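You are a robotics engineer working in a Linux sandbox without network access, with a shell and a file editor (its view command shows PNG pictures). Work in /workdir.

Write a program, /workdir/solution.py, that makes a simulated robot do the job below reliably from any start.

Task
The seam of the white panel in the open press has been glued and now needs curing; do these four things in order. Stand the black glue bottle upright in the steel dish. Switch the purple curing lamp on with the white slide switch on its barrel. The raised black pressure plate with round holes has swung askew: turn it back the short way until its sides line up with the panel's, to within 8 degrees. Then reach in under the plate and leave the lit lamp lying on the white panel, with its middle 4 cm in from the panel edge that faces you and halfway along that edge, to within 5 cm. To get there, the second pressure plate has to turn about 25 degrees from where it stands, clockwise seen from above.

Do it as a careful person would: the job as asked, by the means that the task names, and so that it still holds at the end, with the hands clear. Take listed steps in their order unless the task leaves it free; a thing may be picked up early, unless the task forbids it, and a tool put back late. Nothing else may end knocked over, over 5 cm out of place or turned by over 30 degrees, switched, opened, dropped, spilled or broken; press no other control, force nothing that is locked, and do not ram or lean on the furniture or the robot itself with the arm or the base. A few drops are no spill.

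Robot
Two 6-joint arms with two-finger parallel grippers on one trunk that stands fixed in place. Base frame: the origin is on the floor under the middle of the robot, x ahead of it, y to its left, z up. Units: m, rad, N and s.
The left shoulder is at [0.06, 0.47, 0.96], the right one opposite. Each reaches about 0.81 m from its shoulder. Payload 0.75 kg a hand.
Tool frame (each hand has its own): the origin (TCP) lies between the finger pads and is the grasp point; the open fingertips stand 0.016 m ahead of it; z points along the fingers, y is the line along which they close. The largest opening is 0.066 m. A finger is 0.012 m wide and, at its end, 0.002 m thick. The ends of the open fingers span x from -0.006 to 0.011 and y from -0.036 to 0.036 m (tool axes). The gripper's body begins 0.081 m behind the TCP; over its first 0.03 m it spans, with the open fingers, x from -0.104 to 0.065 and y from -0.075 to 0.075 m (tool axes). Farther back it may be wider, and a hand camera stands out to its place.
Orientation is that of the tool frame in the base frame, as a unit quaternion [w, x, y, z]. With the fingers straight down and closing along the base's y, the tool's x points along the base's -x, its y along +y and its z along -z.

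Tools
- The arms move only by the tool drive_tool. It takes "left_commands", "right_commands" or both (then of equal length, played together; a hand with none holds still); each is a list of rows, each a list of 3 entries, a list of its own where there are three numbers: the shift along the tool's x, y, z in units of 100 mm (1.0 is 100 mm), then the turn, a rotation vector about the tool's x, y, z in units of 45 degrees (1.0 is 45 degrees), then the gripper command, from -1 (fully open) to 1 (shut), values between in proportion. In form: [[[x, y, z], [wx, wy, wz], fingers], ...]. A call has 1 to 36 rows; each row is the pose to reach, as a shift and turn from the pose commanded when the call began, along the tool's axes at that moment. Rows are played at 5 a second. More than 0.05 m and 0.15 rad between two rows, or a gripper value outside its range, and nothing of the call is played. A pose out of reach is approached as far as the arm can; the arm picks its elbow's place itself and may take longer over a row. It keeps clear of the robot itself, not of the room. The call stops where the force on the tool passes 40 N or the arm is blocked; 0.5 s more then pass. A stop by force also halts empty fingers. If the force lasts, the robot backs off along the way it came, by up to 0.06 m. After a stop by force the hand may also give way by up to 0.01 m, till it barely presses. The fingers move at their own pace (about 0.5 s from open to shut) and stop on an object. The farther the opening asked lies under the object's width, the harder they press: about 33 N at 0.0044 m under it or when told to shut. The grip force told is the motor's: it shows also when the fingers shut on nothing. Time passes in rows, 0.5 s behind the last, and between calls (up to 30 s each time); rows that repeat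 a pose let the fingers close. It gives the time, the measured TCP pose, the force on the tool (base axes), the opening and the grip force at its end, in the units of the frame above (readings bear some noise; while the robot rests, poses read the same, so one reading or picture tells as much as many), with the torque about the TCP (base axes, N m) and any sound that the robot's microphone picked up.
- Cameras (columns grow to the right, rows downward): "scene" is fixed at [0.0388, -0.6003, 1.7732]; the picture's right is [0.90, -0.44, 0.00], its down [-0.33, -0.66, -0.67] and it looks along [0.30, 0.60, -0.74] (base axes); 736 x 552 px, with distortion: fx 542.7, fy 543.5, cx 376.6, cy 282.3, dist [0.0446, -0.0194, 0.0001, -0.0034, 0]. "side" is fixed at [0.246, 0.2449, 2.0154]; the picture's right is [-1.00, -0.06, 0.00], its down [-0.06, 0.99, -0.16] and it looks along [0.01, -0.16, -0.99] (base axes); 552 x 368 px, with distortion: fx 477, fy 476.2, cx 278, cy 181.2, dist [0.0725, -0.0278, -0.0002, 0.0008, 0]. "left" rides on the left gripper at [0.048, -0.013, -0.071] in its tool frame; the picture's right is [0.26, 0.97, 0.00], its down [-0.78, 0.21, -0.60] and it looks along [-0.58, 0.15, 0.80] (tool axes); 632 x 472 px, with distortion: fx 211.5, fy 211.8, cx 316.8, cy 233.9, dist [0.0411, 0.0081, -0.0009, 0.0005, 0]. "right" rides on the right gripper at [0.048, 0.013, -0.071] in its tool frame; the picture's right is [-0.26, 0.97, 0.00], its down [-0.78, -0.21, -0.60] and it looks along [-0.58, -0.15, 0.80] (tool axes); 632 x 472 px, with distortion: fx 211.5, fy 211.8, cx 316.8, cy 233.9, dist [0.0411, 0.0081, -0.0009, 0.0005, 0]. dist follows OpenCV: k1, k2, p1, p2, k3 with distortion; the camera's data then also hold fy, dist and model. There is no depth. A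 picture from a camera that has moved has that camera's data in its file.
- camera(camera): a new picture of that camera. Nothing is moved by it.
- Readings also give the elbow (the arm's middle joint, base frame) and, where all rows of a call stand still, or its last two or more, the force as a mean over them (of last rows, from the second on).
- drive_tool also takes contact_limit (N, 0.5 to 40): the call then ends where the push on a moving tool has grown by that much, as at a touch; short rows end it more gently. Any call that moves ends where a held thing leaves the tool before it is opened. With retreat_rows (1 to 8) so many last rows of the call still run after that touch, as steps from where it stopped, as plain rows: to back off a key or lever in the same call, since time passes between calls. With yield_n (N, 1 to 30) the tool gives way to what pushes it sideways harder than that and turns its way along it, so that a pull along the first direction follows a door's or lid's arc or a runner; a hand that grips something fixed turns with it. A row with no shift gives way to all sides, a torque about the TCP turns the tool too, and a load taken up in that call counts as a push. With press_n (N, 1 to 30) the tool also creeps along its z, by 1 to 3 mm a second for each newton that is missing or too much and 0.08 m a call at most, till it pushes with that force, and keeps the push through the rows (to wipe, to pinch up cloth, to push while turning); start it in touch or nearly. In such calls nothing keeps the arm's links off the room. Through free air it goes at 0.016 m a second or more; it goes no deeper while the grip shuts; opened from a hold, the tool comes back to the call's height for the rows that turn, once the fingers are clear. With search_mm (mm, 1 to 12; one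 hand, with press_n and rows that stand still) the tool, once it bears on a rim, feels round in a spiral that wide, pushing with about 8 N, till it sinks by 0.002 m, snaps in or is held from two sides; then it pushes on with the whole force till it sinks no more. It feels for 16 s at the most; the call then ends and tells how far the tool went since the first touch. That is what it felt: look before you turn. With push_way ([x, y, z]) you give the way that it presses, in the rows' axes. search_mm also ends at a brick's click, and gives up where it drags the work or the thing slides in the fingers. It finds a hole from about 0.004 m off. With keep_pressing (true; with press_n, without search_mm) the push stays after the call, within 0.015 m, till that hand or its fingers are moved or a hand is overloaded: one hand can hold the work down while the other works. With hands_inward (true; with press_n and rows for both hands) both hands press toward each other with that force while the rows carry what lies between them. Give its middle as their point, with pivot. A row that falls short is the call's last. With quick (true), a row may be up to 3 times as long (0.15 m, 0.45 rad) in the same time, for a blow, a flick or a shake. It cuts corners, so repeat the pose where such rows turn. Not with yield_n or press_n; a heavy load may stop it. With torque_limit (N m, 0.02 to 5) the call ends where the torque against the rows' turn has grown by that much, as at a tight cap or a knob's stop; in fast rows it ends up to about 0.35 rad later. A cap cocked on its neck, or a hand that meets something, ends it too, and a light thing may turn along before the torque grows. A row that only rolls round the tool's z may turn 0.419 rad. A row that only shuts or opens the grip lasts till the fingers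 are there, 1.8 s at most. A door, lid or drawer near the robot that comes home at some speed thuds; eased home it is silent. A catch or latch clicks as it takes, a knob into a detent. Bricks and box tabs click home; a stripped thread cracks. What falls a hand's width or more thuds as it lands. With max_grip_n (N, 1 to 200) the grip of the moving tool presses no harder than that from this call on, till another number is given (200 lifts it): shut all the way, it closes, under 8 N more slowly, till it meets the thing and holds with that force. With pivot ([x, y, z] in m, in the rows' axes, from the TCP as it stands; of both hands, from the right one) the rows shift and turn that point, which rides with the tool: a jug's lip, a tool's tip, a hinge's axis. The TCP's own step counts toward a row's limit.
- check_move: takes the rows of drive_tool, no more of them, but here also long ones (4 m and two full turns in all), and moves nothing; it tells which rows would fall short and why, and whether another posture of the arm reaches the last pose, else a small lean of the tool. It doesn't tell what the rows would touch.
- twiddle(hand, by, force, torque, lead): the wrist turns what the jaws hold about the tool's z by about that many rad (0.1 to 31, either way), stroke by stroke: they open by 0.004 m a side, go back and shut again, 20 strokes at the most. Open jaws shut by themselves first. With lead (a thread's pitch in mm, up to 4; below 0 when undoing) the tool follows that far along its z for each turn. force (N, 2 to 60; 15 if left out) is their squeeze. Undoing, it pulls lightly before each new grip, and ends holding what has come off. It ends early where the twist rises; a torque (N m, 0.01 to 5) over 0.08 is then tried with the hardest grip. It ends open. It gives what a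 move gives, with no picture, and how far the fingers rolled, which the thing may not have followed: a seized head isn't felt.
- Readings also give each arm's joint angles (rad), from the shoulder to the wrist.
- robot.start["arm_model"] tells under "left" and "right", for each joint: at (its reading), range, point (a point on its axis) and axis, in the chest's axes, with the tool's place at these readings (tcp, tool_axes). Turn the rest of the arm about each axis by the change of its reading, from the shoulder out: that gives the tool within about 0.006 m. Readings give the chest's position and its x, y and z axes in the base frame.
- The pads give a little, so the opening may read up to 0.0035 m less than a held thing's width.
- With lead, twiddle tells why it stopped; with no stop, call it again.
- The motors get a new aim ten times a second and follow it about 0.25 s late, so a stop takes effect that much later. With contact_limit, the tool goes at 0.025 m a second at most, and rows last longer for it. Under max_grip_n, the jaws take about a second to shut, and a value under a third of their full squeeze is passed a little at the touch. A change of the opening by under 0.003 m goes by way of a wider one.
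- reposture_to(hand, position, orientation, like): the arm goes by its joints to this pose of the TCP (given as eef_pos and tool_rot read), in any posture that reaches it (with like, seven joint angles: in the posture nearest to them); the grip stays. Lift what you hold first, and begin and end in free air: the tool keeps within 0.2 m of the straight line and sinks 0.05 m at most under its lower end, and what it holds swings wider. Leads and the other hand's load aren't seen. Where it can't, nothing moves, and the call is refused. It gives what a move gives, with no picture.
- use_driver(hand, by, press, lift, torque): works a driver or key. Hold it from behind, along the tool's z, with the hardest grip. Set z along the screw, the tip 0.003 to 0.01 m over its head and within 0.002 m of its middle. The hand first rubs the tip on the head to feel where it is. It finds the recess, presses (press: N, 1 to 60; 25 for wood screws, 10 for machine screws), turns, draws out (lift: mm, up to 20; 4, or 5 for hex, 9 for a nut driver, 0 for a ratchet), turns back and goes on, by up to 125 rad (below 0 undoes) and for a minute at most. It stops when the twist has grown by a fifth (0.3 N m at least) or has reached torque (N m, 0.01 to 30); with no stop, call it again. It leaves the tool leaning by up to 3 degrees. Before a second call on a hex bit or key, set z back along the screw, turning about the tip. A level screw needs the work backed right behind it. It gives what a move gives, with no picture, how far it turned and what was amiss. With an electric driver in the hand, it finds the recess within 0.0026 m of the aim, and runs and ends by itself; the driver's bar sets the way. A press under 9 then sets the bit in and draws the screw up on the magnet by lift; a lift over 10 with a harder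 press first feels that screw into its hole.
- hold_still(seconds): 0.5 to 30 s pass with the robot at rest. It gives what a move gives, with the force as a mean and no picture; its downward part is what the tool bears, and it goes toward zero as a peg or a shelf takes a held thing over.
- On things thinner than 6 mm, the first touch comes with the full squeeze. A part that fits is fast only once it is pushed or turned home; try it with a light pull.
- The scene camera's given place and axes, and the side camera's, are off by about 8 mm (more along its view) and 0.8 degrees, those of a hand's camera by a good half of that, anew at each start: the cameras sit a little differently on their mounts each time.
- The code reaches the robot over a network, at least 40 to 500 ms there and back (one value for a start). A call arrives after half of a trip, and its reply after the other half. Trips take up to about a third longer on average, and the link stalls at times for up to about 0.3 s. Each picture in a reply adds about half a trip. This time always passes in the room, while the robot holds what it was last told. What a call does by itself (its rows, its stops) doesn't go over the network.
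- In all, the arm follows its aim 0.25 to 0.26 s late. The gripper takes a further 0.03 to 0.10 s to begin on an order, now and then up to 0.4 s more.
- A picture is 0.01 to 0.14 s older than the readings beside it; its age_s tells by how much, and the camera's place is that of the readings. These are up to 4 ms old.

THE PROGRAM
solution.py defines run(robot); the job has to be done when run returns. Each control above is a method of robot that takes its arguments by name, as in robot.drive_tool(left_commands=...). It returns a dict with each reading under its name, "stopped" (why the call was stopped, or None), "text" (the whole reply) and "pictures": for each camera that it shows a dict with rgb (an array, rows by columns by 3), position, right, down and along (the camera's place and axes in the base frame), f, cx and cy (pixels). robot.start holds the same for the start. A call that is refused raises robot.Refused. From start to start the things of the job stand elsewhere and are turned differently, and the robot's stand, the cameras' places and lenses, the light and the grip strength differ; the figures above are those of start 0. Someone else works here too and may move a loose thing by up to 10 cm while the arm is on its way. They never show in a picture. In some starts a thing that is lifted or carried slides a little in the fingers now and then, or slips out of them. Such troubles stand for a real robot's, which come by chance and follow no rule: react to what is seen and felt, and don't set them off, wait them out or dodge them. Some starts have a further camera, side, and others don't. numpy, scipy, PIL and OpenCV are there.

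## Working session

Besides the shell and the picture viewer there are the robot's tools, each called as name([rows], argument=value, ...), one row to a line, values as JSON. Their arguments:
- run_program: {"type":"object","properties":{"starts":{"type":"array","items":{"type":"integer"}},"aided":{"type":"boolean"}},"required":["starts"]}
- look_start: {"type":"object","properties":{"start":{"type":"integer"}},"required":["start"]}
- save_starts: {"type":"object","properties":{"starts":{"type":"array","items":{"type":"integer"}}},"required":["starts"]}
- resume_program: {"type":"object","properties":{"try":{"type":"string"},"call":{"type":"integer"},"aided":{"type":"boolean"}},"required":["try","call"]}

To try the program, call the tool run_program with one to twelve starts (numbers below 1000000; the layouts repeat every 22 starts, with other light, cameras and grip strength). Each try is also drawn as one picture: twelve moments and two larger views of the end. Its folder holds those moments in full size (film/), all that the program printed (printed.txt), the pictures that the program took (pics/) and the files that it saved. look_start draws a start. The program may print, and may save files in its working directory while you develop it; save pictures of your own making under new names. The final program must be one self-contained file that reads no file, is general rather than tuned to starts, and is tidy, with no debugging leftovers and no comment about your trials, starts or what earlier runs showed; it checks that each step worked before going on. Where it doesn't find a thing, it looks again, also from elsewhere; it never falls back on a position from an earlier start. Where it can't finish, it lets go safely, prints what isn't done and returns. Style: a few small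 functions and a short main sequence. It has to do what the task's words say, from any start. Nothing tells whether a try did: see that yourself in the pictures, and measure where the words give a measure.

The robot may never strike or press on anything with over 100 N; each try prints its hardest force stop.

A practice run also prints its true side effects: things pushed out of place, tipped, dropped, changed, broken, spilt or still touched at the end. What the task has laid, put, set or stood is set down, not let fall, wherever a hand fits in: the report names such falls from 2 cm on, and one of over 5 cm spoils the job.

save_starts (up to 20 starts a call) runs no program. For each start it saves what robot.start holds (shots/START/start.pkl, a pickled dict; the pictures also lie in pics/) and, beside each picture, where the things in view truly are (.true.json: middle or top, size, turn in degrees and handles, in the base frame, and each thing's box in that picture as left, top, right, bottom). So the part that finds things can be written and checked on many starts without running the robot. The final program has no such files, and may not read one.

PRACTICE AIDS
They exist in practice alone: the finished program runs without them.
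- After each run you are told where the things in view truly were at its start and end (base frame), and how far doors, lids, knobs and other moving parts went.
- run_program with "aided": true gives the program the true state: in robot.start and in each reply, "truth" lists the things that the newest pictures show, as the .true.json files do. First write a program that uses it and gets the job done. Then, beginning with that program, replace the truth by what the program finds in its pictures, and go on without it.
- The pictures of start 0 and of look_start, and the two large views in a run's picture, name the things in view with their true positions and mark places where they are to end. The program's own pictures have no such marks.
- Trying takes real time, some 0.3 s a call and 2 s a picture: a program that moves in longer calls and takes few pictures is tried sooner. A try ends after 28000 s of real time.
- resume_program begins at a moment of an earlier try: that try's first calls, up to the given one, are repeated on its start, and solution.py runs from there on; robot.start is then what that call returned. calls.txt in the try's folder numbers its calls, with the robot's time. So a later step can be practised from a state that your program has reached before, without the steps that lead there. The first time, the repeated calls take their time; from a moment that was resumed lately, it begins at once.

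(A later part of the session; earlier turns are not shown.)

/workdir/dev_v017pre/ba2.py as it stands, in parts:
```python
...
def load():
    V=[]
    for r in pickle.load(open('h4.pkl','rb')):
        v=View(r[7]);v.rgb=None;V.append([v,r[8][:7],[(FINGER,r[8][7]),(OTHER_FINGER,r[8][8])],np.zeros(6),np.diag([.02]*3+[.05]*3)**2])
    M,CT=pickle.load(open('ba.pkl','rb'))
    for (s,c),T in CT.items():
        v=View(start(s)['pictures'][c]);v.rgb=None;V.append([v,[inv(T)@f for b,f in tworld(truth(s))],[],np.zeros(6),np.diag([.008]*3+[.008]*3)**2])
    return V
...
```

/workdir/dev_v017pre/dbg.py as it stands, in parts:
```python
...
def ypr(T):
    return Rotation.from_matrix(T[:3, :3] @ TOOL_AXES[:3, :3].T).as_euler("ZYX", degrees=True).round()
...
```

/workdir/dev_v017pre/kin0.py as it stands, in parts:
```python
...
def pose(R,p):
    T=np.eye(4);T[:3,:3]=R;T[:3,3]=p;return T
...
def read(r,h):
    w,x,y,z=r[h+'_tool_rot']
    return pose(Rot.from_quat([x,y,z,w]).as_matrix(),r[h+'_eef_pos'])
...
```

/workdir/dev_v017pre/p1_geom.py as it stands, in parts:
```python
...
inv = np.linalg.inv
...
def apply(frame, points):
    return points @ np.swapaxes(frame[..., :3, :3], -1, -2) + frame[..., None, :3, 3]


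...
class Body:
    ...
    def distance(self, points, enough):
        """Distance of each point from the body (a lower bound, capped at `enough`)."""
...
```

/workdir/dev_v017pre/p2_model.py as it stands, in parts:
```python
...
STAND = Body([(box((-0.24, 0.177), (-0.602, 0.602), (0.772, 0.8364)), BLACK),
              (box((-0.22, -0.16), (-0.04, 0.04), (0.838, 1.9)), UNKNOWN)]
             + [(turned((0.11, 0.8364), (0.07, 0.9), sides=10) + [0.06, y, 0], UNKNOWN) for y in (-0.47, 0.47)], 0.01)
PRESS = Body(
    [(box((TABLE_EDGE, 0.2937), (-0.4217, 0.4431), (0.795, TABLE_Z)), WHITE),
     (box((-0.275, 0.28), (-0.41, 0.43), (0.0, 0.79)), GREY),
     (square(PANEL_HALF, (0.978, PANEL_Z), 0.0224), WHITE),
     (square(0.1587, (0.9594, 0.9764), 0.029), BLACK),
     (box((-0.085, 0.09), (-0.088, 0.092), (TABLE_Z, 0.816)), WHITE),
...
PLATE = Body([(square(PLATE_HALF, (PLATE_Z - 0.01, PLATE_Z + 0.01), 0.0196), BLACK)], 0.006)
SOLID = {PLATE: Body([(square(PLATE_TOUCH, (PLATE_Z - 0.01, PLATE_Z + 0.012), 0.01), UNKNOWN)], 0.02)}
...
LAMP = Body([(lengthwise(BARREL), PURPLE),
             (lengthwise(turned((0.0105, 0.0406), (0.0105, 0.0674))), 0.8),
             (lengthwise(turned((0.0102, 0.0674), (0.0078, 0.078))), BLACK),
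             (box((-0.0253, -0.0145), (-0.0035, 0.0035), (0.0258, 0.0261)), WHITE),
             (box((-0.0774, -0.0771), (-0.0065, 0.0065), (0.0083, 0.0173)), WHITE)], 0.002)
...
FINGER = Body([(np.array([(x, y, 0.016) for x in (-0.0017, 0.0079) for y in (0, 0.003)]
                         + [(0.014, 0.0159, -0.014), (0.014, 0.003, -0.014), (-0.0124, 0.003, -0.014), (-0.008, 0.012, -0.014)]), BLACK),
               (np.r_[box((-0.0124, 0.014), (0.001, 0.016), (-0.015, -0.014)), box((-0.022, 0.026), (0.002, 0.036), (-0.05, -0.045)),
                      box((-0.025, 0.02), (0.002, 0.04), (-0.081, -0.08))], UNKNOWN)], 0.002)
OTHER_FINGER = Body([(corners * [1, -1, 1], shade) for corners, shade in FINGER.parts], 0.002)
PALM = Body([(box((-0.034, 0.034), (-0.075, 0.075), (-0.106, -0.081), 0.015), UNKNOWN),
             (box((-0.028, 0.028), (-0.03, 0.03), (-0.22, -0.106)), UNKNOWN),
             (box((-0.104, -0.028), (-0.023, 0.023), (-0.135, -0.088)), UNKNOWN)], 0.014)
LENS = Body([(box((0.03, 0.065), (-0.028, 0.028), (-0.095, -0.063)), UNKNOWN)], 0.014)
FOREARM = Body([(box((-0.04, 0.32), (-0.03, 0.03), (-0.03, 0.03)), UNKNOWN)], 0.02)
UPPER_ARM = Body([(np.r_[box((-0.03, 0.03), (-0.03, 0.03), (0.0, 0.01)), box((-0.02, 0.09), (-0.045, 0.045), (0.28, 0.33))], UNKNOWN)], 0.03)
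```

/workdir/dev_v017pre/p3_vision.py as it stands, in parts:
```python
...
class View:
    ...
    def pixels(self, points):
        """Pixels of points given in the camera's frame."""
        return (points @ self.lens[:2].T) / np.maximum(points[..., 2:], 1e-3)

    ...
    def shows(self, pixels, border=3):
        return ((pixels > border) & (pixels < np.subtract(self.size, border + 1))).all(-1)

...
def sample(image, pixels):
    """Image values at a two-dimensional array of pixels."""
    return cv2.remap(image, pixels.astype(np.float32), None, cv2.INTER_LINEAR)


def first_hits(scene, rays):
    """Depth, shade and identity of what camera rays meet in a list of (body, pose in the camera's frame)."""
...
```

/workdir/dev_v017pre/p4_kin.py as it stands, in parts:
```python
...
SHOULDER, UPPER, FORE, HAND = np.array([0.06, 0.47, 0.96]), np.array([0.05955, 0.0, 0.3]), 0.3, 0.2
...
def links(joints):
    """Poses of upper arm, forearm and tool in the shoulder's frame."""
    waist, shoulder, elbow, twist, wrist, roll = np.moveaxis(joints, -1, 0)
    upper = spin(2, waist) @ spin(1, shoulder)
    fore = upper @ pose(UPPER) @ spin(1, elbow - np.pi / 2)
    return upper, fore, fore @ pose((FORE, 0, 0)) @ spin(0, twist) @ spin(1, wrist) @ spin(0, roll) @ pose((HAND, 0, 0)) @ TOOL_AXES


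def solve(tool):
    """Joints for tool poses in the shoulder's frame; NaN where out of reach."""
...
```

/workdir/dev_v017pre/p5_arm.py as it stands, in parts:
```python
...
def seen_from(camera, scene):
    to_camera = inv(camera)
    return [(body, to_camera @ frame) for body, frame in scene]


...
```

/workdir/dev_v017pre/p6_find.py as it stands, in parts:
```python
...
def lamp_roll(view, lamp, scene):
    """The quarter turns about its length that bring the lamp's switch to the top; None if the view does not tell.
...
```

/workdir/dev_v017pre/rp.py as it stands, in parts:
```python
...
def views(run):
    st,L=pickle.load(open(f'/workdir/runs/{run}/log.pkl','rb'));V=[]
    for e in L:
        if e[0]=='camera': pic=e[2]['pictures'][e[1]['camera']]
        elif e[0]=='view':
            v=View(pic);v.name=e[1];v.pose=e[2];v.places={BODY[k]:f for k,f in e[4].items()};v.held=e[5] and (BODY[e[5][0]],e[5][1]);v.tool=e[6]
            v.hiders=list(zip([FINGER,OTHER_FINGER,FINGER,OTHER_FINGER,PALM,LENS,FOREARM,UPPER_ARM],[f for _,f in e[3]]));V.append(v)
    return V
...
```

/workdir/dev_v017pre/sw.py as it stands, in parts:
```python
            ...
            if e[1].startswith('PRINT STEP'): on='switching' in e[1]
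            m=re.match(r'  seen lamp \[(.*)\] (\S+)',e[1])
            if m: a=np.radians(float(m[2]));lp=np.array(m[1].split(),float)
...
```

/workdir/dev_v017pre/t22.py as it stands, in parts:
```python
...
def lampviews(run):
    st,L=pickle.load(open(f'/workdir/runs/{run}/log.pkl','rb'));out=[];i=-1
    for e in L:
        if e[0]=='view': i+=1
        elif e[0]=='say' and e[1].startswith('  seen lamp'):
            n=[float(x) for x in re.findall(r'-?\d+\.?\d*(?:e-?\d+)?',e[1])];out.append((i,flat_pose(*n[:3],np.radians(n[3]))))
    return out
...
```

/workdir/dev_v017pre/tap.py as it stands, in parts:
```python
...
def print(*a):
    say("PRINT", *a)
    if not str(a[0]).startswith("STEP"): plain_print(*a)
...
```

View /workdir/runs/017_start0/film.png

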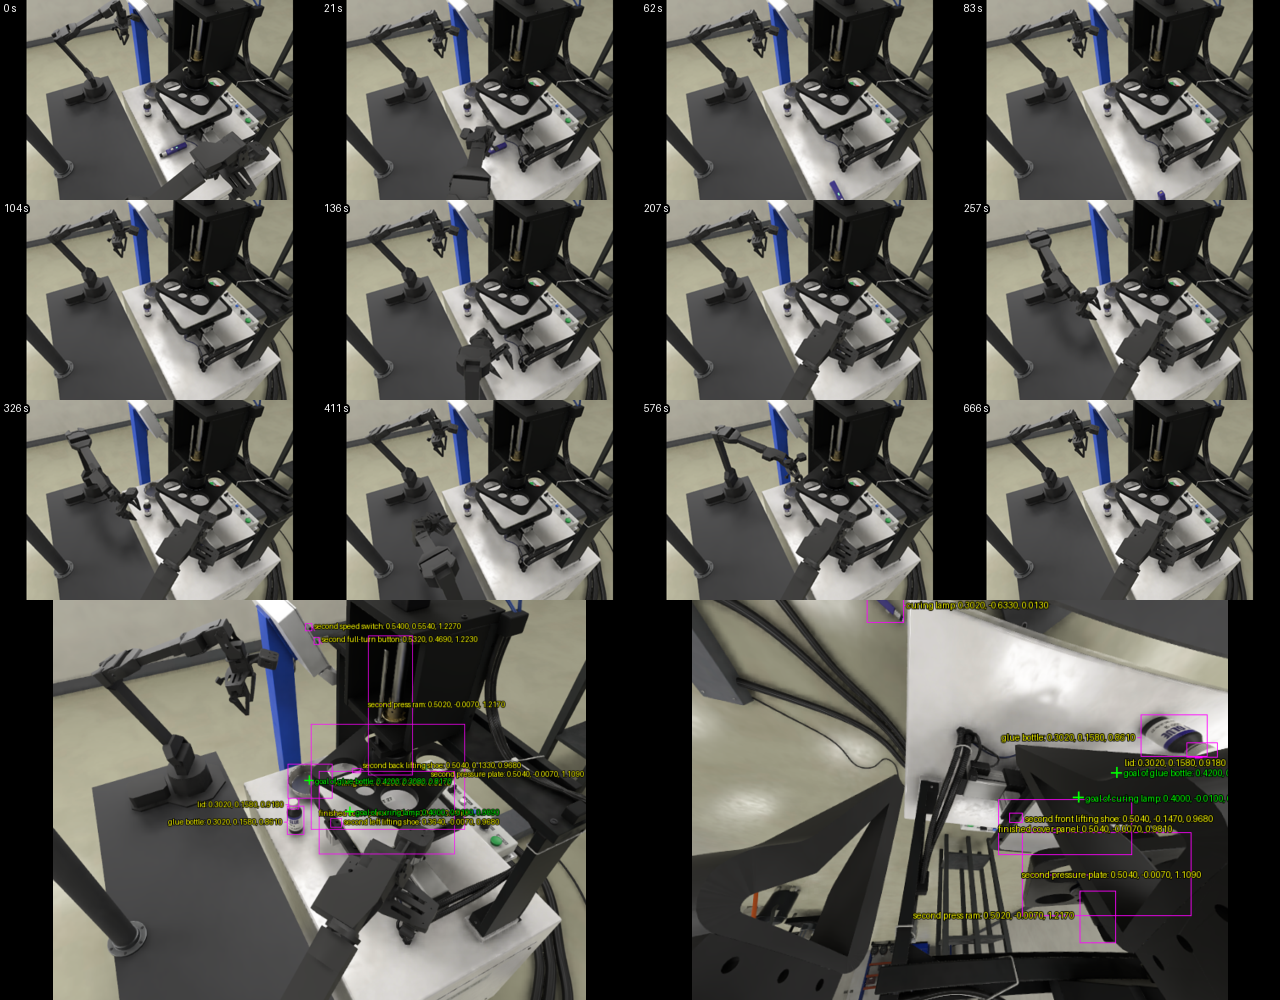

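```bash
cd /workdir/dev; export OMP_NUM_THREADS=1 OPENBLAS_NUM_THREADS=1; python3 rp.py 017_start0 5 6 7 9 10 11 12 13 14; cat dl.py; python3 - <<'E'
import pickle,numpy as np
st,L=pickle.load(open('/workdir/runs/017_start0/log.pkl','rb'))
n=-1
for e in L:
    if e[0]=='view': n+=1;print('view',n)
    if 4<=n<14 and e[0]=='drive_tool':
        r=e[2];c=list(e[1].values())[0]
        print(' ',len(c),round(r['t'],1),np.round(np.array(r['right_eef_pos'])-[.504,-.007,0],3),r['right_contact_force'],r['right_opening'],r.get('heard',''),(r['stopped'] or '')[:30])
E
```

```text
# dl.py RUN text before after : drive calls around say lines containing text
import pickle,sys,numpy as np
np.set_printoptions(linewidth=220,suppress=True,precision=3)
st,L=pickle.load(open(f'/workdir/runs/{sys.argv[1]}/log.pkl','rb'));b,a=int(sys.argv[3]),int(sys.argv[4])
idx=[i for i,e in enumerate(L) if e[0]=='say' and sys.argv[2] in e[1]]
show=sorted({j for i in idx for j in range(max(0,i-b),min(len(L),i+a+1))})
for j in show:
    c=L[j]
    if c[0]=='drive_tool':
        h='right' if 'right_commands' in c[1] else 'left';rows=c[1][h+'_commands'];r=c[2]
        print(j,h[0],len(rows),np.round(np.array(rows[0][0])*100,1),np.round(np.array(rows[-1][0])*100,1),np.round(np.array(rows[-1][1])*45,1),round(rows[-1][2],2),'|',r['t'],r[h+'_eef_pos'],r[h+'_contact_force'],r[h+'_opening'],np.delete(r[h+'_joint angles'],2),r['stopped'] and 'STOP')
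    elif c[0]=='say': print(j,c[1][:150].replace('\n',' '))
view 0
view 1
view 2
view 3
view 4
  3 26.1 [-0.244 -0.139  0.841] [0.4, 2.8, 5.9] 0.0481  
  2 27.1 [-0.237 -0.139  0.819] [0.1, 2.1, 6.4] 0.0481  
  4 28.8 [-0.237 -0.139  0.818] [1.3, 2.7, 9.6] 0.0252  
  2 29.9 [-0.237 -0.14   0.821] [-1.2, -0.6, -12.2] 0.0252  
view 5
  24 36.1 [-0.222 -0.196  0.882] [4.8, 8.6, -5.6] 0.0252  
  17 40.2 [-0.175 -0.222  0.932] [9.8, 9.9, -1.7] 0.0252  
view 6
  21 46.1 [-0.191 -0.266  0.922] [1.2, 0.9, 6.0] 0.0178  
view 7
  3 48.0 [-0.19  -0.266  0.922] [-0.2, 1.3, 4.7] 0.0178  
view 8
  10 51.6 [-0.156 -0.376  0.879] [-10.3, 3.5, 1.3] 0.0178  
view 9
  9 55.0 [-0.163 -0.478  0.819] [-5.8, 5.3, 4.6] 0.0178  
view 10
  1 56.9 [-0.165 -0.477  0.818] [-5.0, 3.5, 1.5] 0.0178  
  1 58.0 [-0.165 -0.477  0.816] [-3.2, 1.4, 5.9] 0.0178  
  1 58.8 [-0.164 -0.477  0.812] [-4.9, 4.1, 5.8] 0.0178  
  1 59.6 [-0.165 -0.476  0.808] [-4.5, 4.0, 6.2] 0.0178  
  1 60.5 [-0.165 -0.476  0.805] [-5.8, 3.1, 10.5] 0.0178  
  1 61.4 [-0.165 -0.477  0.801] [-8.2, 1.8, 10.9] 0.0178  
  1 62.2 [-0.164 -0.477  0.796] [-5.5, 0.2, 12.0] 0.0174  
  1 63.1 [-0.164 -0.478  0.792] [-4.8, 2.8, 10.4] 0.0174  
  1 64.0 [-0.164 -0.477  0.788] [-1.7, -0.9, 8.4] 0.017  
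  1 64.8 [-0.165 -0.477  0.783] [-5.6, 4.3, 9.8] 0.017  
  1 65.7 [-0.165 -0.477  0.78 ] [-4.2, 1.6, 9.7] 0.017  
  4 67.2 [-0.169 -0.474  0.814] [6.9, -3.0, -13.3] 0.0166  
view 11
  2 68.7 [-0.167 -0.475  0.813] [-6.3, 2.9, 6.2] 0.0166  
  1 69.6 [-0.167 -0.474  0.81 ] [3.5, -4.5, 3.8] 0.0166  
  1 70.4 [-0.17  -0.473  0.805] [-3.2, 4.0, 7.5] 0.0166  
  1 71.3 [-0.169 -0.473  0.802] [-7.9, 3.4, 10.2] 0.0166  
  1 72.2 [-0.168 -0.474  0.799] [-5.8, 4.4, 11.9] 0.0166  
  1 73.0 [-0.168 -0.475  0.794] [-4.8, 1.2, 10.7] 0.0163  
  1 73.9 [-0.168 -0.475  0.791] [-5.6, 0.7, 11.6] 0.0163  
  1 74.8 [-0.168 -0.474  0.786] [-6.2, -2.0, 9.8] 0.0163  
  1 75.6 [-0.168 -0.474  0.781] [-5.1, -0.3, 10.2] 0.0163  
  1 76.5 [-0.169 -0.473  0.777] [-3.5, 1.8, 9.7] 0.0163  
  1 77.3 [-0.169 -0.473  0.773] [-3.8, 1.7, 10.2] 0.0163  
  1 78.2 [-0.17  -0.474  0.769] [-3.8, 2.7, 9.8] 0.0163  
  1 79.0 [-0.169 -0.474  0.765] [-5.6, 1.4, 9.5] 0.0163  
  1 79.9 [-0.168 -0.475  0.76 ] [-4.9, 0.6, 9.2] 0.0163  
  1 80.8 [-0.169 -0.475  0.756] [-5.3, 0.4, 9.7] 0.0163  
  1 81.6 [-0.169 -0.473  0.751] [-4.8, 0.5, 9.1] 0.0163  
  1 82.5 [-0.169 -0.474  0.746] [-3.9, 1.3, 7.3] 0.0163  
  1 83.3 [-0.169 -0.475  0.742] [-3.9, 2.7, 8.1] 0.0159  
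  1 84.2 [-0.169 -0.475  0.739] [-4.2, 1.6, 8.1] 0.0163  
  1 85.0 [-0.169 -0.474  0.735] [-4.4, 1.3, 7.8] 0.0163  
  1 85.9 [-0.169 -0.473  0.73 ] [-4.1, 3.1, 8.3] 0.0163  
  1 86.8 [-0.168 -0.475  0.725] [-1.9, 1.9, 6.9] 0.0163  
  1 87.7 [-0.169 -0.474  0.722] [-3.1, 0.9, 7.4] 0.0163  
  1 88.5 [-0.169 -0.474  0.718] [-4.5, 1.1, 8.7] 0.0163  
  1 89.4 [-0.17  -0.474  0.713] [-5.0, 2.9, 7.7] 0.0163  
  1 90.2 [-0.168 -0.475  0.71 ] [-5.5, 2.6, 6.8] 0.0163  
  1 91.1 [-0.169 -0.474  0.706] [-3.5, 2.4, 8.1] 0.0163  
  1 92.0 [-0.169 -0.474  0.702] [-2.1, 2.9, 8.1] 0.0163  
  1 92.8 [-0.169 -0.474  0.697] [-4.9, 2.6, 7.6] 0.0163  
  1 93.7 [-0.169 -0.474  0.693] [-2.3, 0.8, 7.1] 0.0163  
  1 94.5 [-0.17  -0.474  0.688] [-5.2, 4.7, 7.6] 0.0163  
  1 95.4 [-0.17  -0.474  0.685] [-3.8, 3.0, 8.0] 0.0163  
  1 96.2 [-0.17  -0.474  0.681] [-3.3, 3.4, 9.6] 0.0163  
  1 97.1 [-0.17  -0.474  0.677] [-3.5, 1.7, 8.6] 0.0163  
  1 97.9 [-0.168 -0.474  0.673] [-4.0, 1.4, 8.2] 0.0163  
  1 98.8 [-0.17  -0.474  0.669] [-3.5, 3.1, 7.1] 0.0159  
  1 99.9 [-0.17  -0.475  0.665] [-1.3, 1.1, 6.4] 0.0159  
  1 100.7 [-0.17  -0.474  0.66 ] [-5.3, 3.2, 8.0] 0.0159  
  1 101.6 [-0.168 -0.475  0.657] [-4.5, 2.2, 7.9] 0.0159  
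  1 102.5 [-0.168 -0.475  0.657] [-5.1, 2.5, 6.7] 0.0159  
  1 103.3 [-0.169 -0.474  0.656] [-3.4, 1.6, 7.3] 0.0159  
  1 104.2 [-0.169 -0.474  0.656] [-3.0, 1.5, 6.5] 0.0159  
  1 105.1 [-0.169 -0.474  0.654] [1.2, -1.5, 3.7] 0.0159  
  1 106.0 [-0.169 -0.474  0.654] [1.0, -1.4, 2.4] 0.0159  
  1 106.8 [-0.169 -0.475  0.654] [4.2, -3.8, -1.5] 0.0159  
  1 107.7 [-0.169 -0.475  0.653] [4.6, -4.6, -0.5] 0.0159  
  1 108.6 [-0.17  -0.474  0.654] [4.3, -4.3, -2.4] 0.0159  
  4 110.3 [-0.17  -0.474  0.653] [3.4, -3.8, -1.4] 0.0481 thud, thud, click 
  4 111.7 [-0.171 -0.472  0.693] [3.2, -3.6, -12.8] 0.0481  
  4 113.4 [-0.172 -0.471  0.694] [1.7, -0.9, -11.2] 0.0659  
  11 116.5 [-0.147 -0.514  0.909] [-0.6, -0.8, -7.5] 0.0659  
view 12
  11 120.2 [-0.304 -0.531  1.006] [0.8, -8.6, -1.0] 0.0659  
view 13
  24 127.0 [-0.159 -0.391  0.92 ] [-9.0, -2.3, 0.7] 0.0659  
  16 130.4 [-0.181 -0.143  0.918] [3.8, 5.7, -1.3] 0.0659  stopped in row 14 (right hand)
  4 131.9 [-0.222 -0.145  0.916] [7.7, 11.3, -3.7] 0.0659  
  16 136.0 [-0.222 -0.297  0.883] [-7.1, -9.0, 1.4] 0.0659  
view 14
view 15
view 16
view 17
view 18
view 19
view 20
view 21
view 22
view 23
view 24
view 25
view 26
view 27
view 28
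view 29
view 30
view 31
view 32
view 33
view 34
view 35
view 36
view 37
view 38
view 39
view 40
view 41
view 42
view 43
view 44
view 45
view 46
view 47
view 48
view 49
view 50
view 51
view 52
view 53
view 54
view 55
view 56
view 57
view 58
view 59
view 60
view 61
view 62
view 63
view 64
view 65
view 66
view 67
view 68
view 69
view 70
view 71
view 72
view 73
view 74
view 75
view 76
view 77
view 78
view 79
view 80
view 81
view 82
view 83
view 84
view 85
view 86
view 87
view 88
view 89
view 90
view 91
view 92
view 93
view 94
view 95
view 96
view 97
view 98
view 99
view 100
view 101
view 102
view 103
view 104
view 105
view 106
view 107
view 108
view 109
```

View /workdir/m0.png

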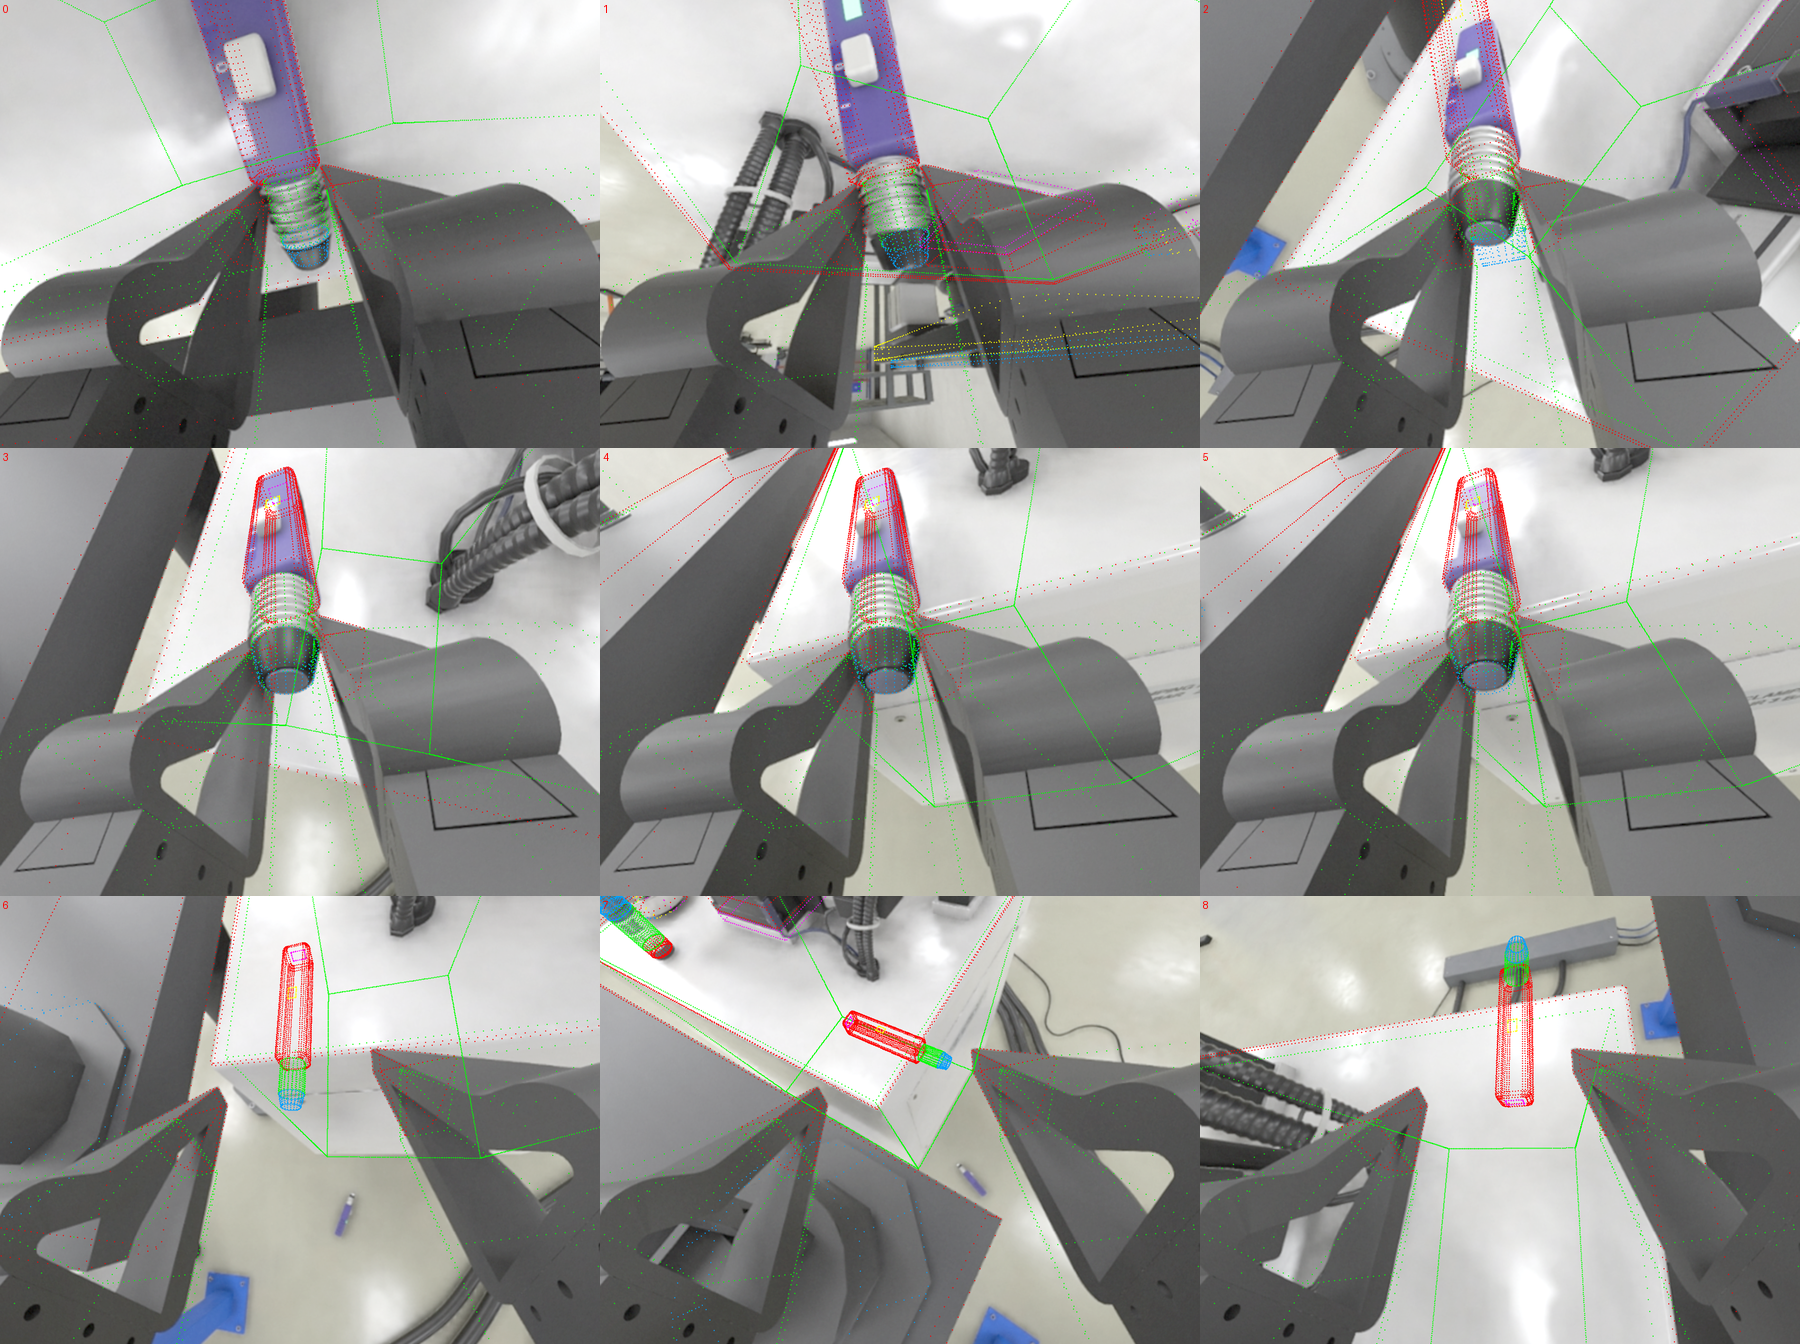

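```bash
cd /workdir/dev; export OMP_NUM_THREADS=1 OPENBLAS_NUM_THREADS=1; cat > t25.py <<'E'
from rp import *
run='017_start0'
st,L=pickle.load(open(f'/workdir/runs/{run}/log.pkl','rb'))
V=views(run)
stop=[e for e in L if e[0]=='drive_tool' and e[2]['stopped']][0]
print(stop[2]['text'][300:1100])
q=np.delete(stop[2]['right_joint angles'],2)
# errors from look 13/14
cams=[e for e in L if e[0]=='camera' and e[1]['camera'] in('left','right')]
for i in (13,14):
    v=V[i];qq=np.delete(cams[i][2]['right_joint angles'],2);sh=v.places[STAND]@pose(SHOULDER*[1,-1,1])
    err=solve(inv(sh)@v.tool)-qq;print(err.round(3))
    up,fo,to=sh@np.array(links(q+err));print(to[:3,3].round(3),ypr(to))
    for n,b,f in (('f1',FINGER,to@pose((0,.033,0))),('f2',OTHER_FINGER,to@pose((0,-.033,0))),('palm',PALM,to),('lens',LENS,to),('fore',FOREARM,fo),('up',UPPER_ARM,up)):
        P=apply(f,b.skin);d=PRESS.distance(P,.1);d2=SOLID[PLATE].distance(apply(inv(v.places[PLATE]),P),.1);print(n,d.min().round(3),P[d.argmin()].round(3),d2.min().round(3))
E
python3 t25.py; cd ../runs; grep -H "^hand" 01[0-7]*/say.txt | python3 -c "
import sys,re
for l in sys.stdin:
    n=[float(x) for x in re.findall(r'-?\d+\.\d+',l.split(':')[1])]
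    if max(n[:2])>28 and (abs(n[6])>5 or max(map(abs,n[2:5]))>5): print(l.strip())"
```

```text
.2561]
right_eef_pos: [0.323, -0.1504, 0.9184]
right_tool_rot: [0.148, -0.357, 0.922, 0.019]
right_contact_force: [3.8, 5.7, -1.3]
right_moment: [0.17, -0.06, -0.15]
right_opening: 0.0659
right_grip_force: 0.1
right_joint angles: [0.942, 0.12, 0.0, 1.943, -0.175, 0.815, 0.305]
right_elbow: [0.1161, -0.3929, 1.2509]
right joints allow a turn about the tool's z of: [2.793, -3.316]
chest position: [-0.0001, 0.0, 0.96]
chest axes: [[1.0, 0.0002, 0.0002], [-0.0002, 1.0, 0.0002], [-0.0002, -0.0002, 1.0]]
stops so far: 1, the hardest at 48 N
stopped in row 14 (right hand): the force on the tool passed its limit at 48 N (the readings are from after the stop); the commanded pose is now the measured one
010_start1/say.txt:hand 49.91 [ 1.95  0.23 -7.34  0.04 -4.34  0.38]Traceback (most recent call last):
  File "/workdir/dev/t25.py", line 11, in <module>
    v=V[i];qq=np.delete(cams[i][2]['right_joint angles'],2);sh=v.places[STAND]@pose(SHOULDER*[1,-1,1])
                        ~~~~~~~~~~^^^^^^^^^^^^^^^^^^^^^^
KeyError: 'right_joint angles'
Traceback (most recent call last):
  File "<string>", line 5, in <module>
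    if max(n[:2])>28 and (abs(n[6])>5 or max(map(abs,n[2:5]))>5): print(l.strip())
                              ~^^^
IndexError: list index out of range
```

```bash
cd /workdir/dev; export OMP_NUM_THREADS=1 OPENBLAS_NUM_THREADS=1; python3 - <<'E'
s=open('t25.py').read()
s=s.replace("print(stop[2]['text'][300:1100])\n","").replace("cams=[e for e in L if e[0]=='camera' and e[1]['camera'] in('left','right')]","cams=[]\nfor e in L:\n    if e[0]=='drive_tool': last=e\n    if e[0]=='view': cams.append(last)")
open('t25.py','w').write(s)
E
python3 t25.py; cd ../runs; grep -H "^hand" 01[1-7]*/say.txt | python3 -c "
import sys,re
c=0
for l in sys.stdin:
    n=[float(x) for x in re.findall(r'-?\d+\.\d+',l.split(':')[1])];c+=1
    if len(n)==8 and max(n[:2])>28 and (abs(n[6])>5 or max(map(abs,n[2:5]))>5): print(l.strip())
print(c)"
```

```text
[ 0.026 -0.035  0.027 -0.129  0.004  0.019]
[-0.178 -0.152  0.927] [ 18.  69. -30.]
f1 0.039 [-0.198 -0.122  0.925] 0.094
f2 0.015 [-0.155 -0.165  0.982] 0.074
palm 0.035 [-0.193 -0.127  1.011] 0.024
lens 0.068 [-0.198 -0.199  0.982] 0.1
fore 0.1 [-0.399 -0.45   1.246] 0.1
up 0.1 [-0.436 -0.504  0.963] 0.1
[ 0.037  0.003 -0.01  -0.126  0.005  0.017]
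[-0.176 -0.14   0.924] [ 18.  69. -30.]
f1 0.038 [-0.196 -0.11   0.922] 0.097
f2 0.003 [-0.152 -0.153  0.978] 0.078
palm 0.031 [-0.153 -0.151  1.017] 0.018
lens 0.058 [-0.195 -0.188  0.978] 0.1
fore 0.094 [-0.216 -0.176  1.075] 0.096
up 0.1 [-0.436 -0.503  0.964] 0.1
011_start11/say.txt:hand [102.3, 103.5] [0.5, -0.3, -5.9, 0.2, 1.4, 0.4]
011_start7/say.txt:hand [13.6, 40.1] [6.3, -0.4, -2.8, -0.3, -5.9, 0.0]
011_start7/say.txt:hand [55.9, 55.7] [-0.9, 0.1, 5.8, 0.1, 3.5, 0.1]
014_start3/say.txt:hand [31.1, 49.5] [5.8, -0.3, -3.4, -0.5, -6.5, 0.6]
015_start16/say.txt:hand [92.8, 128.3] [-1.4, 0.3, -5.9, 1.4, -5.0, -1.0]
016_start15/say.txt:hand [64.3, 65.3] [2.1, -0.1, 6.2, 0.2, -0.9, 0.2]
016_start15/say.txt:hand [91.8, 93.8] [-0.9, 0.0, 6.9, 0.1, 1.6, 0.1]
016_start4/say.txt:hand [114.0, 116.0] [1.0, 0.1, 11.0, 0.7, -0.3, -0.3]
016_start4/say.txt:hand [52.6, 54.6] [-0.4, 0.1, 7.8, -0.1, 0.9, 0.1]
016_start8/say.txt:hand [155.7, 154.7] [-4.2, 0.1, 8.7, 0.1, -0.2, -2.7]
017_start0/say.txt:hand [6.2, 121.1] [8.5, -0.1, -0.4, -0.0, -28.5, 0.3]
017_start0/say.txt:hand [-7.7, 69.3] [14.2, 0.6, -3.7, -0.4, -28.2, -0.1]
017_start10/say.txt:hand [39.1, 86.0] [-2.4, 0.3, 0.5, 0.3, 13.2, 1.0]
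017_start7/say.txt:hand [144.9, 145.9] [-2.0, -0.0, 6.1, 0.0, -3.5, 1.7]
017_start7/say.txt:hand [76.0, 94.0] [-2.1, -0.3, 0.8, 1.1, 10.0, -0.1]
017_start7/say.txt:hand [27.5, 29.9] [0.8, -0.0, 0.1, 0.5, -5.8, -0.1]
017_start7/say.txt:hand [152.2, 142.9] [0.5, -0.0, 0.8, 0.1, -6.3, -0.4]
330
```

```bash
cd /workdir; for s in 7 10; do echo == $s; grep "^plan\|^PRINT\|^roll\|^hand\|^grip\|^down\|^switch\|seen lamp" runs/017_start$s/say.txt | sed 's/  */ /g; s/seen lamp/L/' | awk '/^ L/{printf "%s ",$0;next}{print}' | cut -c1-110 | awk '{k=$0; if(k!=p)print; p=k}' | head -$((s==7?95:0)); done
```

```text
== 7
PRINT STEP finding the press
 L [-0.254 -0.089 0.8 ] -102.5 1.0 roll 0 0 nan
 L [-0.255 -0.088 0.8 ] -102.8 1.0 roll 0 0 nan
PRINT STEP tip
 L [-0.253 -0.087 0.799] -102.9 1.0 roll 0 0 0.03
plan right 14 [-0.248 -0.063 0.819] [77. 90. 0.] to [-0.23 -0.11 0.811] 0
 L [-0.254 -0.089 0.798] -102.5 1.0 roll -1 -1 nan
 L [-0.254 -0.089 0.799] -102.6 1.0 roll -1 -1 nan
grip 0.0254
hand [128.0, 129.0] [-2.1, 0.1, -0.5, -0.1, -0.0, -0.4]
hand [144.9, 145.9] [-2.0, -0.0, 6.1, 0.0, -3.5, 1.7]
hand [132.8, 132.8] [0.0, -0.0, 0.1, 0.2, -0.8, -0.2]
down [ 0.9 0.4 -1.3] 11
hand [138.0, 144.8] [0.5, 0.1, -0.1, 0.2, -1.4, -0.9]
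 L [-0.228 -0.085 0.801] -0.3 1.0 roll -1 -1 nan
 L [-0.228 -0.082 0.801] -0.4 1.0 roll -1 -1 nan
PRINT TIPPED -1 seen as -1 [[0.276, -0.142, 0.813], [0.284, -0.126, 0.813]]
PRINT STEP switching the lamp on
 L [-0.229 -0.083 0.8 ] -0.4 1.0 roll -1 -1 nan
plan right 17 [-0.254 -0.083 0.82 ] [180. 90. 0.] to [-0.206 -0.11 0.811] 20
 L [-0.23 -0.084 0.797] 0.3 1.0 roll 1 1 nan
PRINT Setback: the lamp lies another way up than it seemed.
 L [-0.228 -0.083 0.801] 0.2 1.0 roll -1 -1 nan
plan right 17 [-0.253 -0.083 0.821] [-180. 90. 0.] to [-0.206 -0.11 0.811] 20
 L [-0.229 -0.083 0.799] 0.2 1.0 roll 1 1 nan
PRINT Setback: the lamp lies another way up than it seemed.
 L [-0.228 -0.083 0.801] 0.1 1.0 roll -1 -1 nan
plan right 17 [-0.253 -0.083 0.821] [-180. 90. 0.] to [-0.206 -0.11 0.811] 20
 L [-0.229 -0.083 0.801] 0.2 1.0 roll 1 1 nan
PRINT Setback: the lamp lies another way up than it seemed.
 L [-0.228 -0.083 0.801] 0.2 1.0 roll 1 1 nan
plan right 12 [-0.253 -0.083 0.821] [-180. 90. 0.] to [-0.203 -0.058 0.811] -140
 L [-0.229 -0.083 0.801] 0.2 1.0 roll 1 1 nan
 L [-0.23 -0.083 0.8 ] 0.2 1.0 roll 1 1 nan
grip 0.0254
hand [114.0, 116.5] [-1.1, -0.3, 1.2, 0.1, -0.3, 0.4]
hand [116.1, 105.5] [-0.3, 0.1, -0.4, 0.5, 1.1, 0.1]
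hand [131.0, 116.0] [0.2, -0.1, 0.4, 0.9, -0.6, -0.0]
down [1. 0.1 0.4] 11
hand [108.0, 108.0] [-0.0, -0.3, 0.2, -0.4, 0.4, -0.3]
 L [-0.218 -0.04 0.799] -137.0 1.0 roll 0 0 0.1
 L [-0.219 -0.041 0.8 ] -137.1 1.0 roll 0 0 0.09
plan right 30 [-0.23 -0.043 0.847] [-32. 60. 180.] to [-0.219 -0.041 0.8 ] -137
 L [-0.22 -0.039 0.801] -137.1 1.0 roll 0 0 0.08
 L [-0.22 -0.039 0.801] -137.3 1.0 roll 0 0 0.09
switch 0.09
down [ 1.4 -0.3 -1.1] 18
 L [-0.227 -0.044 0.801] -137.8 1.0 roll 0 0 0.92
switch 0.92
PRINT STEP lining the plate up with the panel
plan right 30 [-0.165 0.094 1.11 ] [10. 10. 0.] to [0. 0. 0.] 0
PRINT STEP tip
 L [-0.226 -0.046 0.8 ] -137.6 1.0 roll 0 0 0.96
plan right -7 [-0.207 -0.029 0.823] [ 6. 74. -52.] to [-0.206 -0.06 0.811] -160
 L [-0.225 -0.045 0.799] -137.0 1.0 roll 1 1 nan
 L [-0.226 -0.046 0.799] -137.1 1.0 roll 1 1 nan
grip 0.0257
hand [125.9, 125.9] [-0.8, -0.4, -1.2, 0.1, 0.2, 1.9]
hand [130.0, 128.0] [0.3, -0.4, 0.1, -0.5, -2.1, -0.9]
down [ 1.5 -0.1 1. ] 16
hand [118.0, 118.0] [0.0, -0.1, 0.3, 1.2, -0.2, -0.3]
 L [-0.223 -0.038 0.799] -139.5 1.0 roll 1 1 nan
 L [-0.224 -0.038 0.8 ] -139.6 1.0 roll -1 -1 nan
PRINT TIPPED 1 seen as -1 [[0.279, -0.096, 0.813], [0.256, -0.093, 0.813]]
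PRINT STEP laying the lamp on the panel
 L [-0.224 -0.038 0.8 ] -139.6 1.0 roll -1 -1 nan
 L [-0.224 -0.038 0.8 ] -139.7 1.0 roll -1 -1 nan
plan right 17 [-0.212 -0.028 0.821] [ 40. 62. 180.] to [-0.23 -0.2 0.8 ] -80
 L [-0.224 -0.039 0.795] -138.9 1.0 roll -1 -9 nan
 L [-0.228 -0.041 0.796] -138.6 1.0 roll -1 -1 nan
grip 0.0254
hand [122.4, 124.4] [1.5, -0.4, 0.2, -0.3, -1.2, -0.2]
hand [104.6, 103.6] [-0.4, 0.3, 2.2, 0.1, 2.8, 0.0]
hand [124.0, 125.5] [0.0, 0.1, -0.2, 0.8, 0.4, 0.4]
hand [162.0, 145.0] [-0.0, -0.1, 0.0, 0.6, -0.2, 0.3]
down [ 1.6 0.6 -0.5] 15
hand [137.0, 135.0] [0.2, -0.1, -0.0, -0.4, -0.7, -0.2]
 L [-0.229 -0.199 0.797] -80.3 1.0 roll -1 -1 nan
 L [-0.229 -0.2 0.798] -80.3 1.0 roll -1 -1 nan
 L [-0.23 -0.202 0.797] -80.3 1.0 roll -1 -1 nan
 L [-0.23 -0.201 0.797] -80.2 1.0 roll -1 -1 nan
plan right 15 [-0.234 -0.177 0.817] [-80. 90. 0.] to [-0.23 -0.19 0.811] 180
 L [-0.228 -0.204 0.8 ] -80.3 1.0 roll -1 -9 nan
 L [-0.228 -0.203 0.801] -80.5 1.0 roll -1 -1 nan
grip 0.0254
hand [132.7, 135.7] [0.6, -0.3, 0.6, -0.3, -0.3, 0.4]
hand [76.0, 94.0] [-2.1, -0.3, 0.8, 1.1, 10.0, -0.1]
hand [94.8, 93.8] [0.2, 0.2, -0.3, -0.7, -1.0, -0.2]
hand [27.5, 29.9] [0.8, -0.0, 0.1, 0.5, -5.8, -0.1]
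down [1.4 0.2 4. ] 10
hand [13.4, 24.8] [0.7, -0.4, 0.9, 0.1, -6.6, -0.3]
 L [-0.228 -0.22 0.798] -177.6 1.0 roll 0 0 0.9
 L [-0.229 -0.219 0.799] -176.9 1.0 roll 0 0 0.94
 L [-0.229 -0.219 0.799] -176.8 1.0 roll 0 0 0.96
 L [-0.229 -0.219 0.798] -176.9 1.0 roll 0 0 0.94
== 10
```

```bash
cd /workdir/dev; export OMP_NUM_THREADS=1 OPENBLAS_NUM_THREADS=1; cat > t26.py <<'E'
from t22 import *
side=lambda run,i:(run=='016_start8' and i>=27) or (run=='016_start15' and i in (15,16,17,20,21,22,25,26,27,32,33,34,37,38,39,44)) or (run=='016_start4' and i in(37,38,39,44,45,46,50,51,52,58))
ims=[];D=[]
for run in ('016_start4','016_start8','016_start15','017_start7','017_start10'):
    V=views(run)
    for i,f in lampviews(run):
        v=V[i];sc=[it for it in v.places.items() if it[0] is not LAMP]+v.hiders
        r=lamp_roll(v,f,sc)
        if r:
            x,y=np.meshgrid(np.arange(-.075,.04,.0005),np.arange(-.012,.0121,.0005))
            P=apply(inv(v.pose)@f,np.c_[x.ravel(),y.ravel(),0*x.ravel()+.026]);px=v.pixels(P)
            vis=((first_hits(seen_from(v.pose,sc),P)[0]>.98)&v.shows(px)).reshape(x.shape)
            rgb=sample(v.rgb,px.reshape(*x.shape,2));g=sample(v.grey,px.reshape(*x.shape,2))
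            D.append((run,i,r,rgb,g,vis))
            im=(255*np.clip(rgb/1.1,0,1)**.55).astype(np.uint8)*vis[...,None];im=np.ascontiguousarray(im)
            cv2.putText(im,f'{len(D)-1} {r}',(170,14),0,.45,(255,255,0));ims.append(im)
pickle.dump(D,open('sides.pkl','wb'))
while len(ims)%6: ims.append(0*ims[0])
cv2.imwrite('/workdir/m0.png',np.vstack([np.hstack(ims[k:k+6]) for k in range(0,len(ims),6)])[...,::-1])
E
python3 t26.py
```

```text
(no output)
```

View /workdir/m0.png

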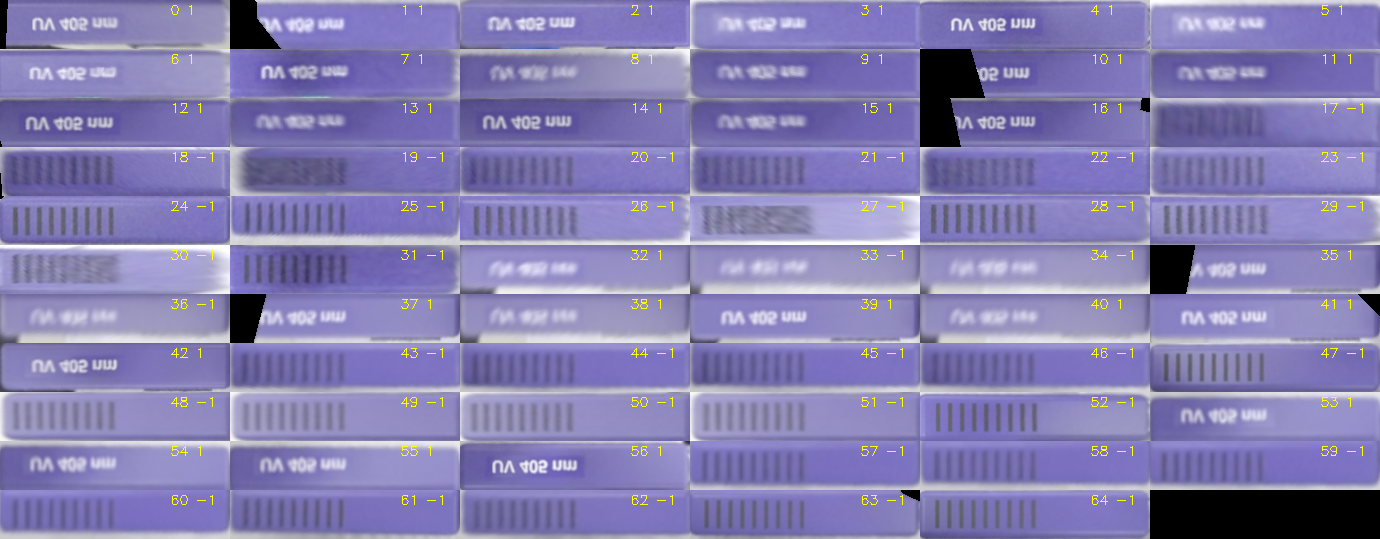

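```bash
cd /workdir/dev; python3 - <<'E'
import pickle,numpy as np
D=pickle.load(open('sides.pkl','rb'))
x,y=np.meshgrid(np.arange(-.075,.04,.0005),np.arange(-.012,.0121,.0005))
let=set(range(17))|set(range(32,43))|{53,54,55,56}
for name,(a,b,c,d) in dict(A=(-.058,-.02,-.013,.0),B=(-.04,-.02,-.013,.0),C=(-.045,-.02,-.012,.01)).items():
  for h in (.003,.005):
    f=np.array([g[(x>a)&(x<b)&(abs(y)<h)&v].mean()-g[(x>c)&(x<d)&(abs(y)<h)&v].mean() for _,_,_,_,g,v in D]);k=np.array([i in let for i in range(len(D))])
    print(name,h,np.sort(f[k])[:3].round(3),np.sort(f[~k])[-3:].round(3))
E
```

```text
A 0.003 [0.026 0.066 0.071] [-0.055 -0.054 -0.036]
A 0.005 [-0.012  0.019  0.021] [-0.054 -0.053 -0.036]
B 0.003 [0.043 0.089 0.092] [-0.055 -0.054 -0.035]
B 0.005 [0.006 0.047 0.051] [-0.054 -0.053 -0.035]
C 0.003 [0.031 0.092 0.093] [-0.058 -0.057 -0.033]
C 0.005 [-0.009  0.042  0.042] [-0.057 -0.057 -0.032]
```

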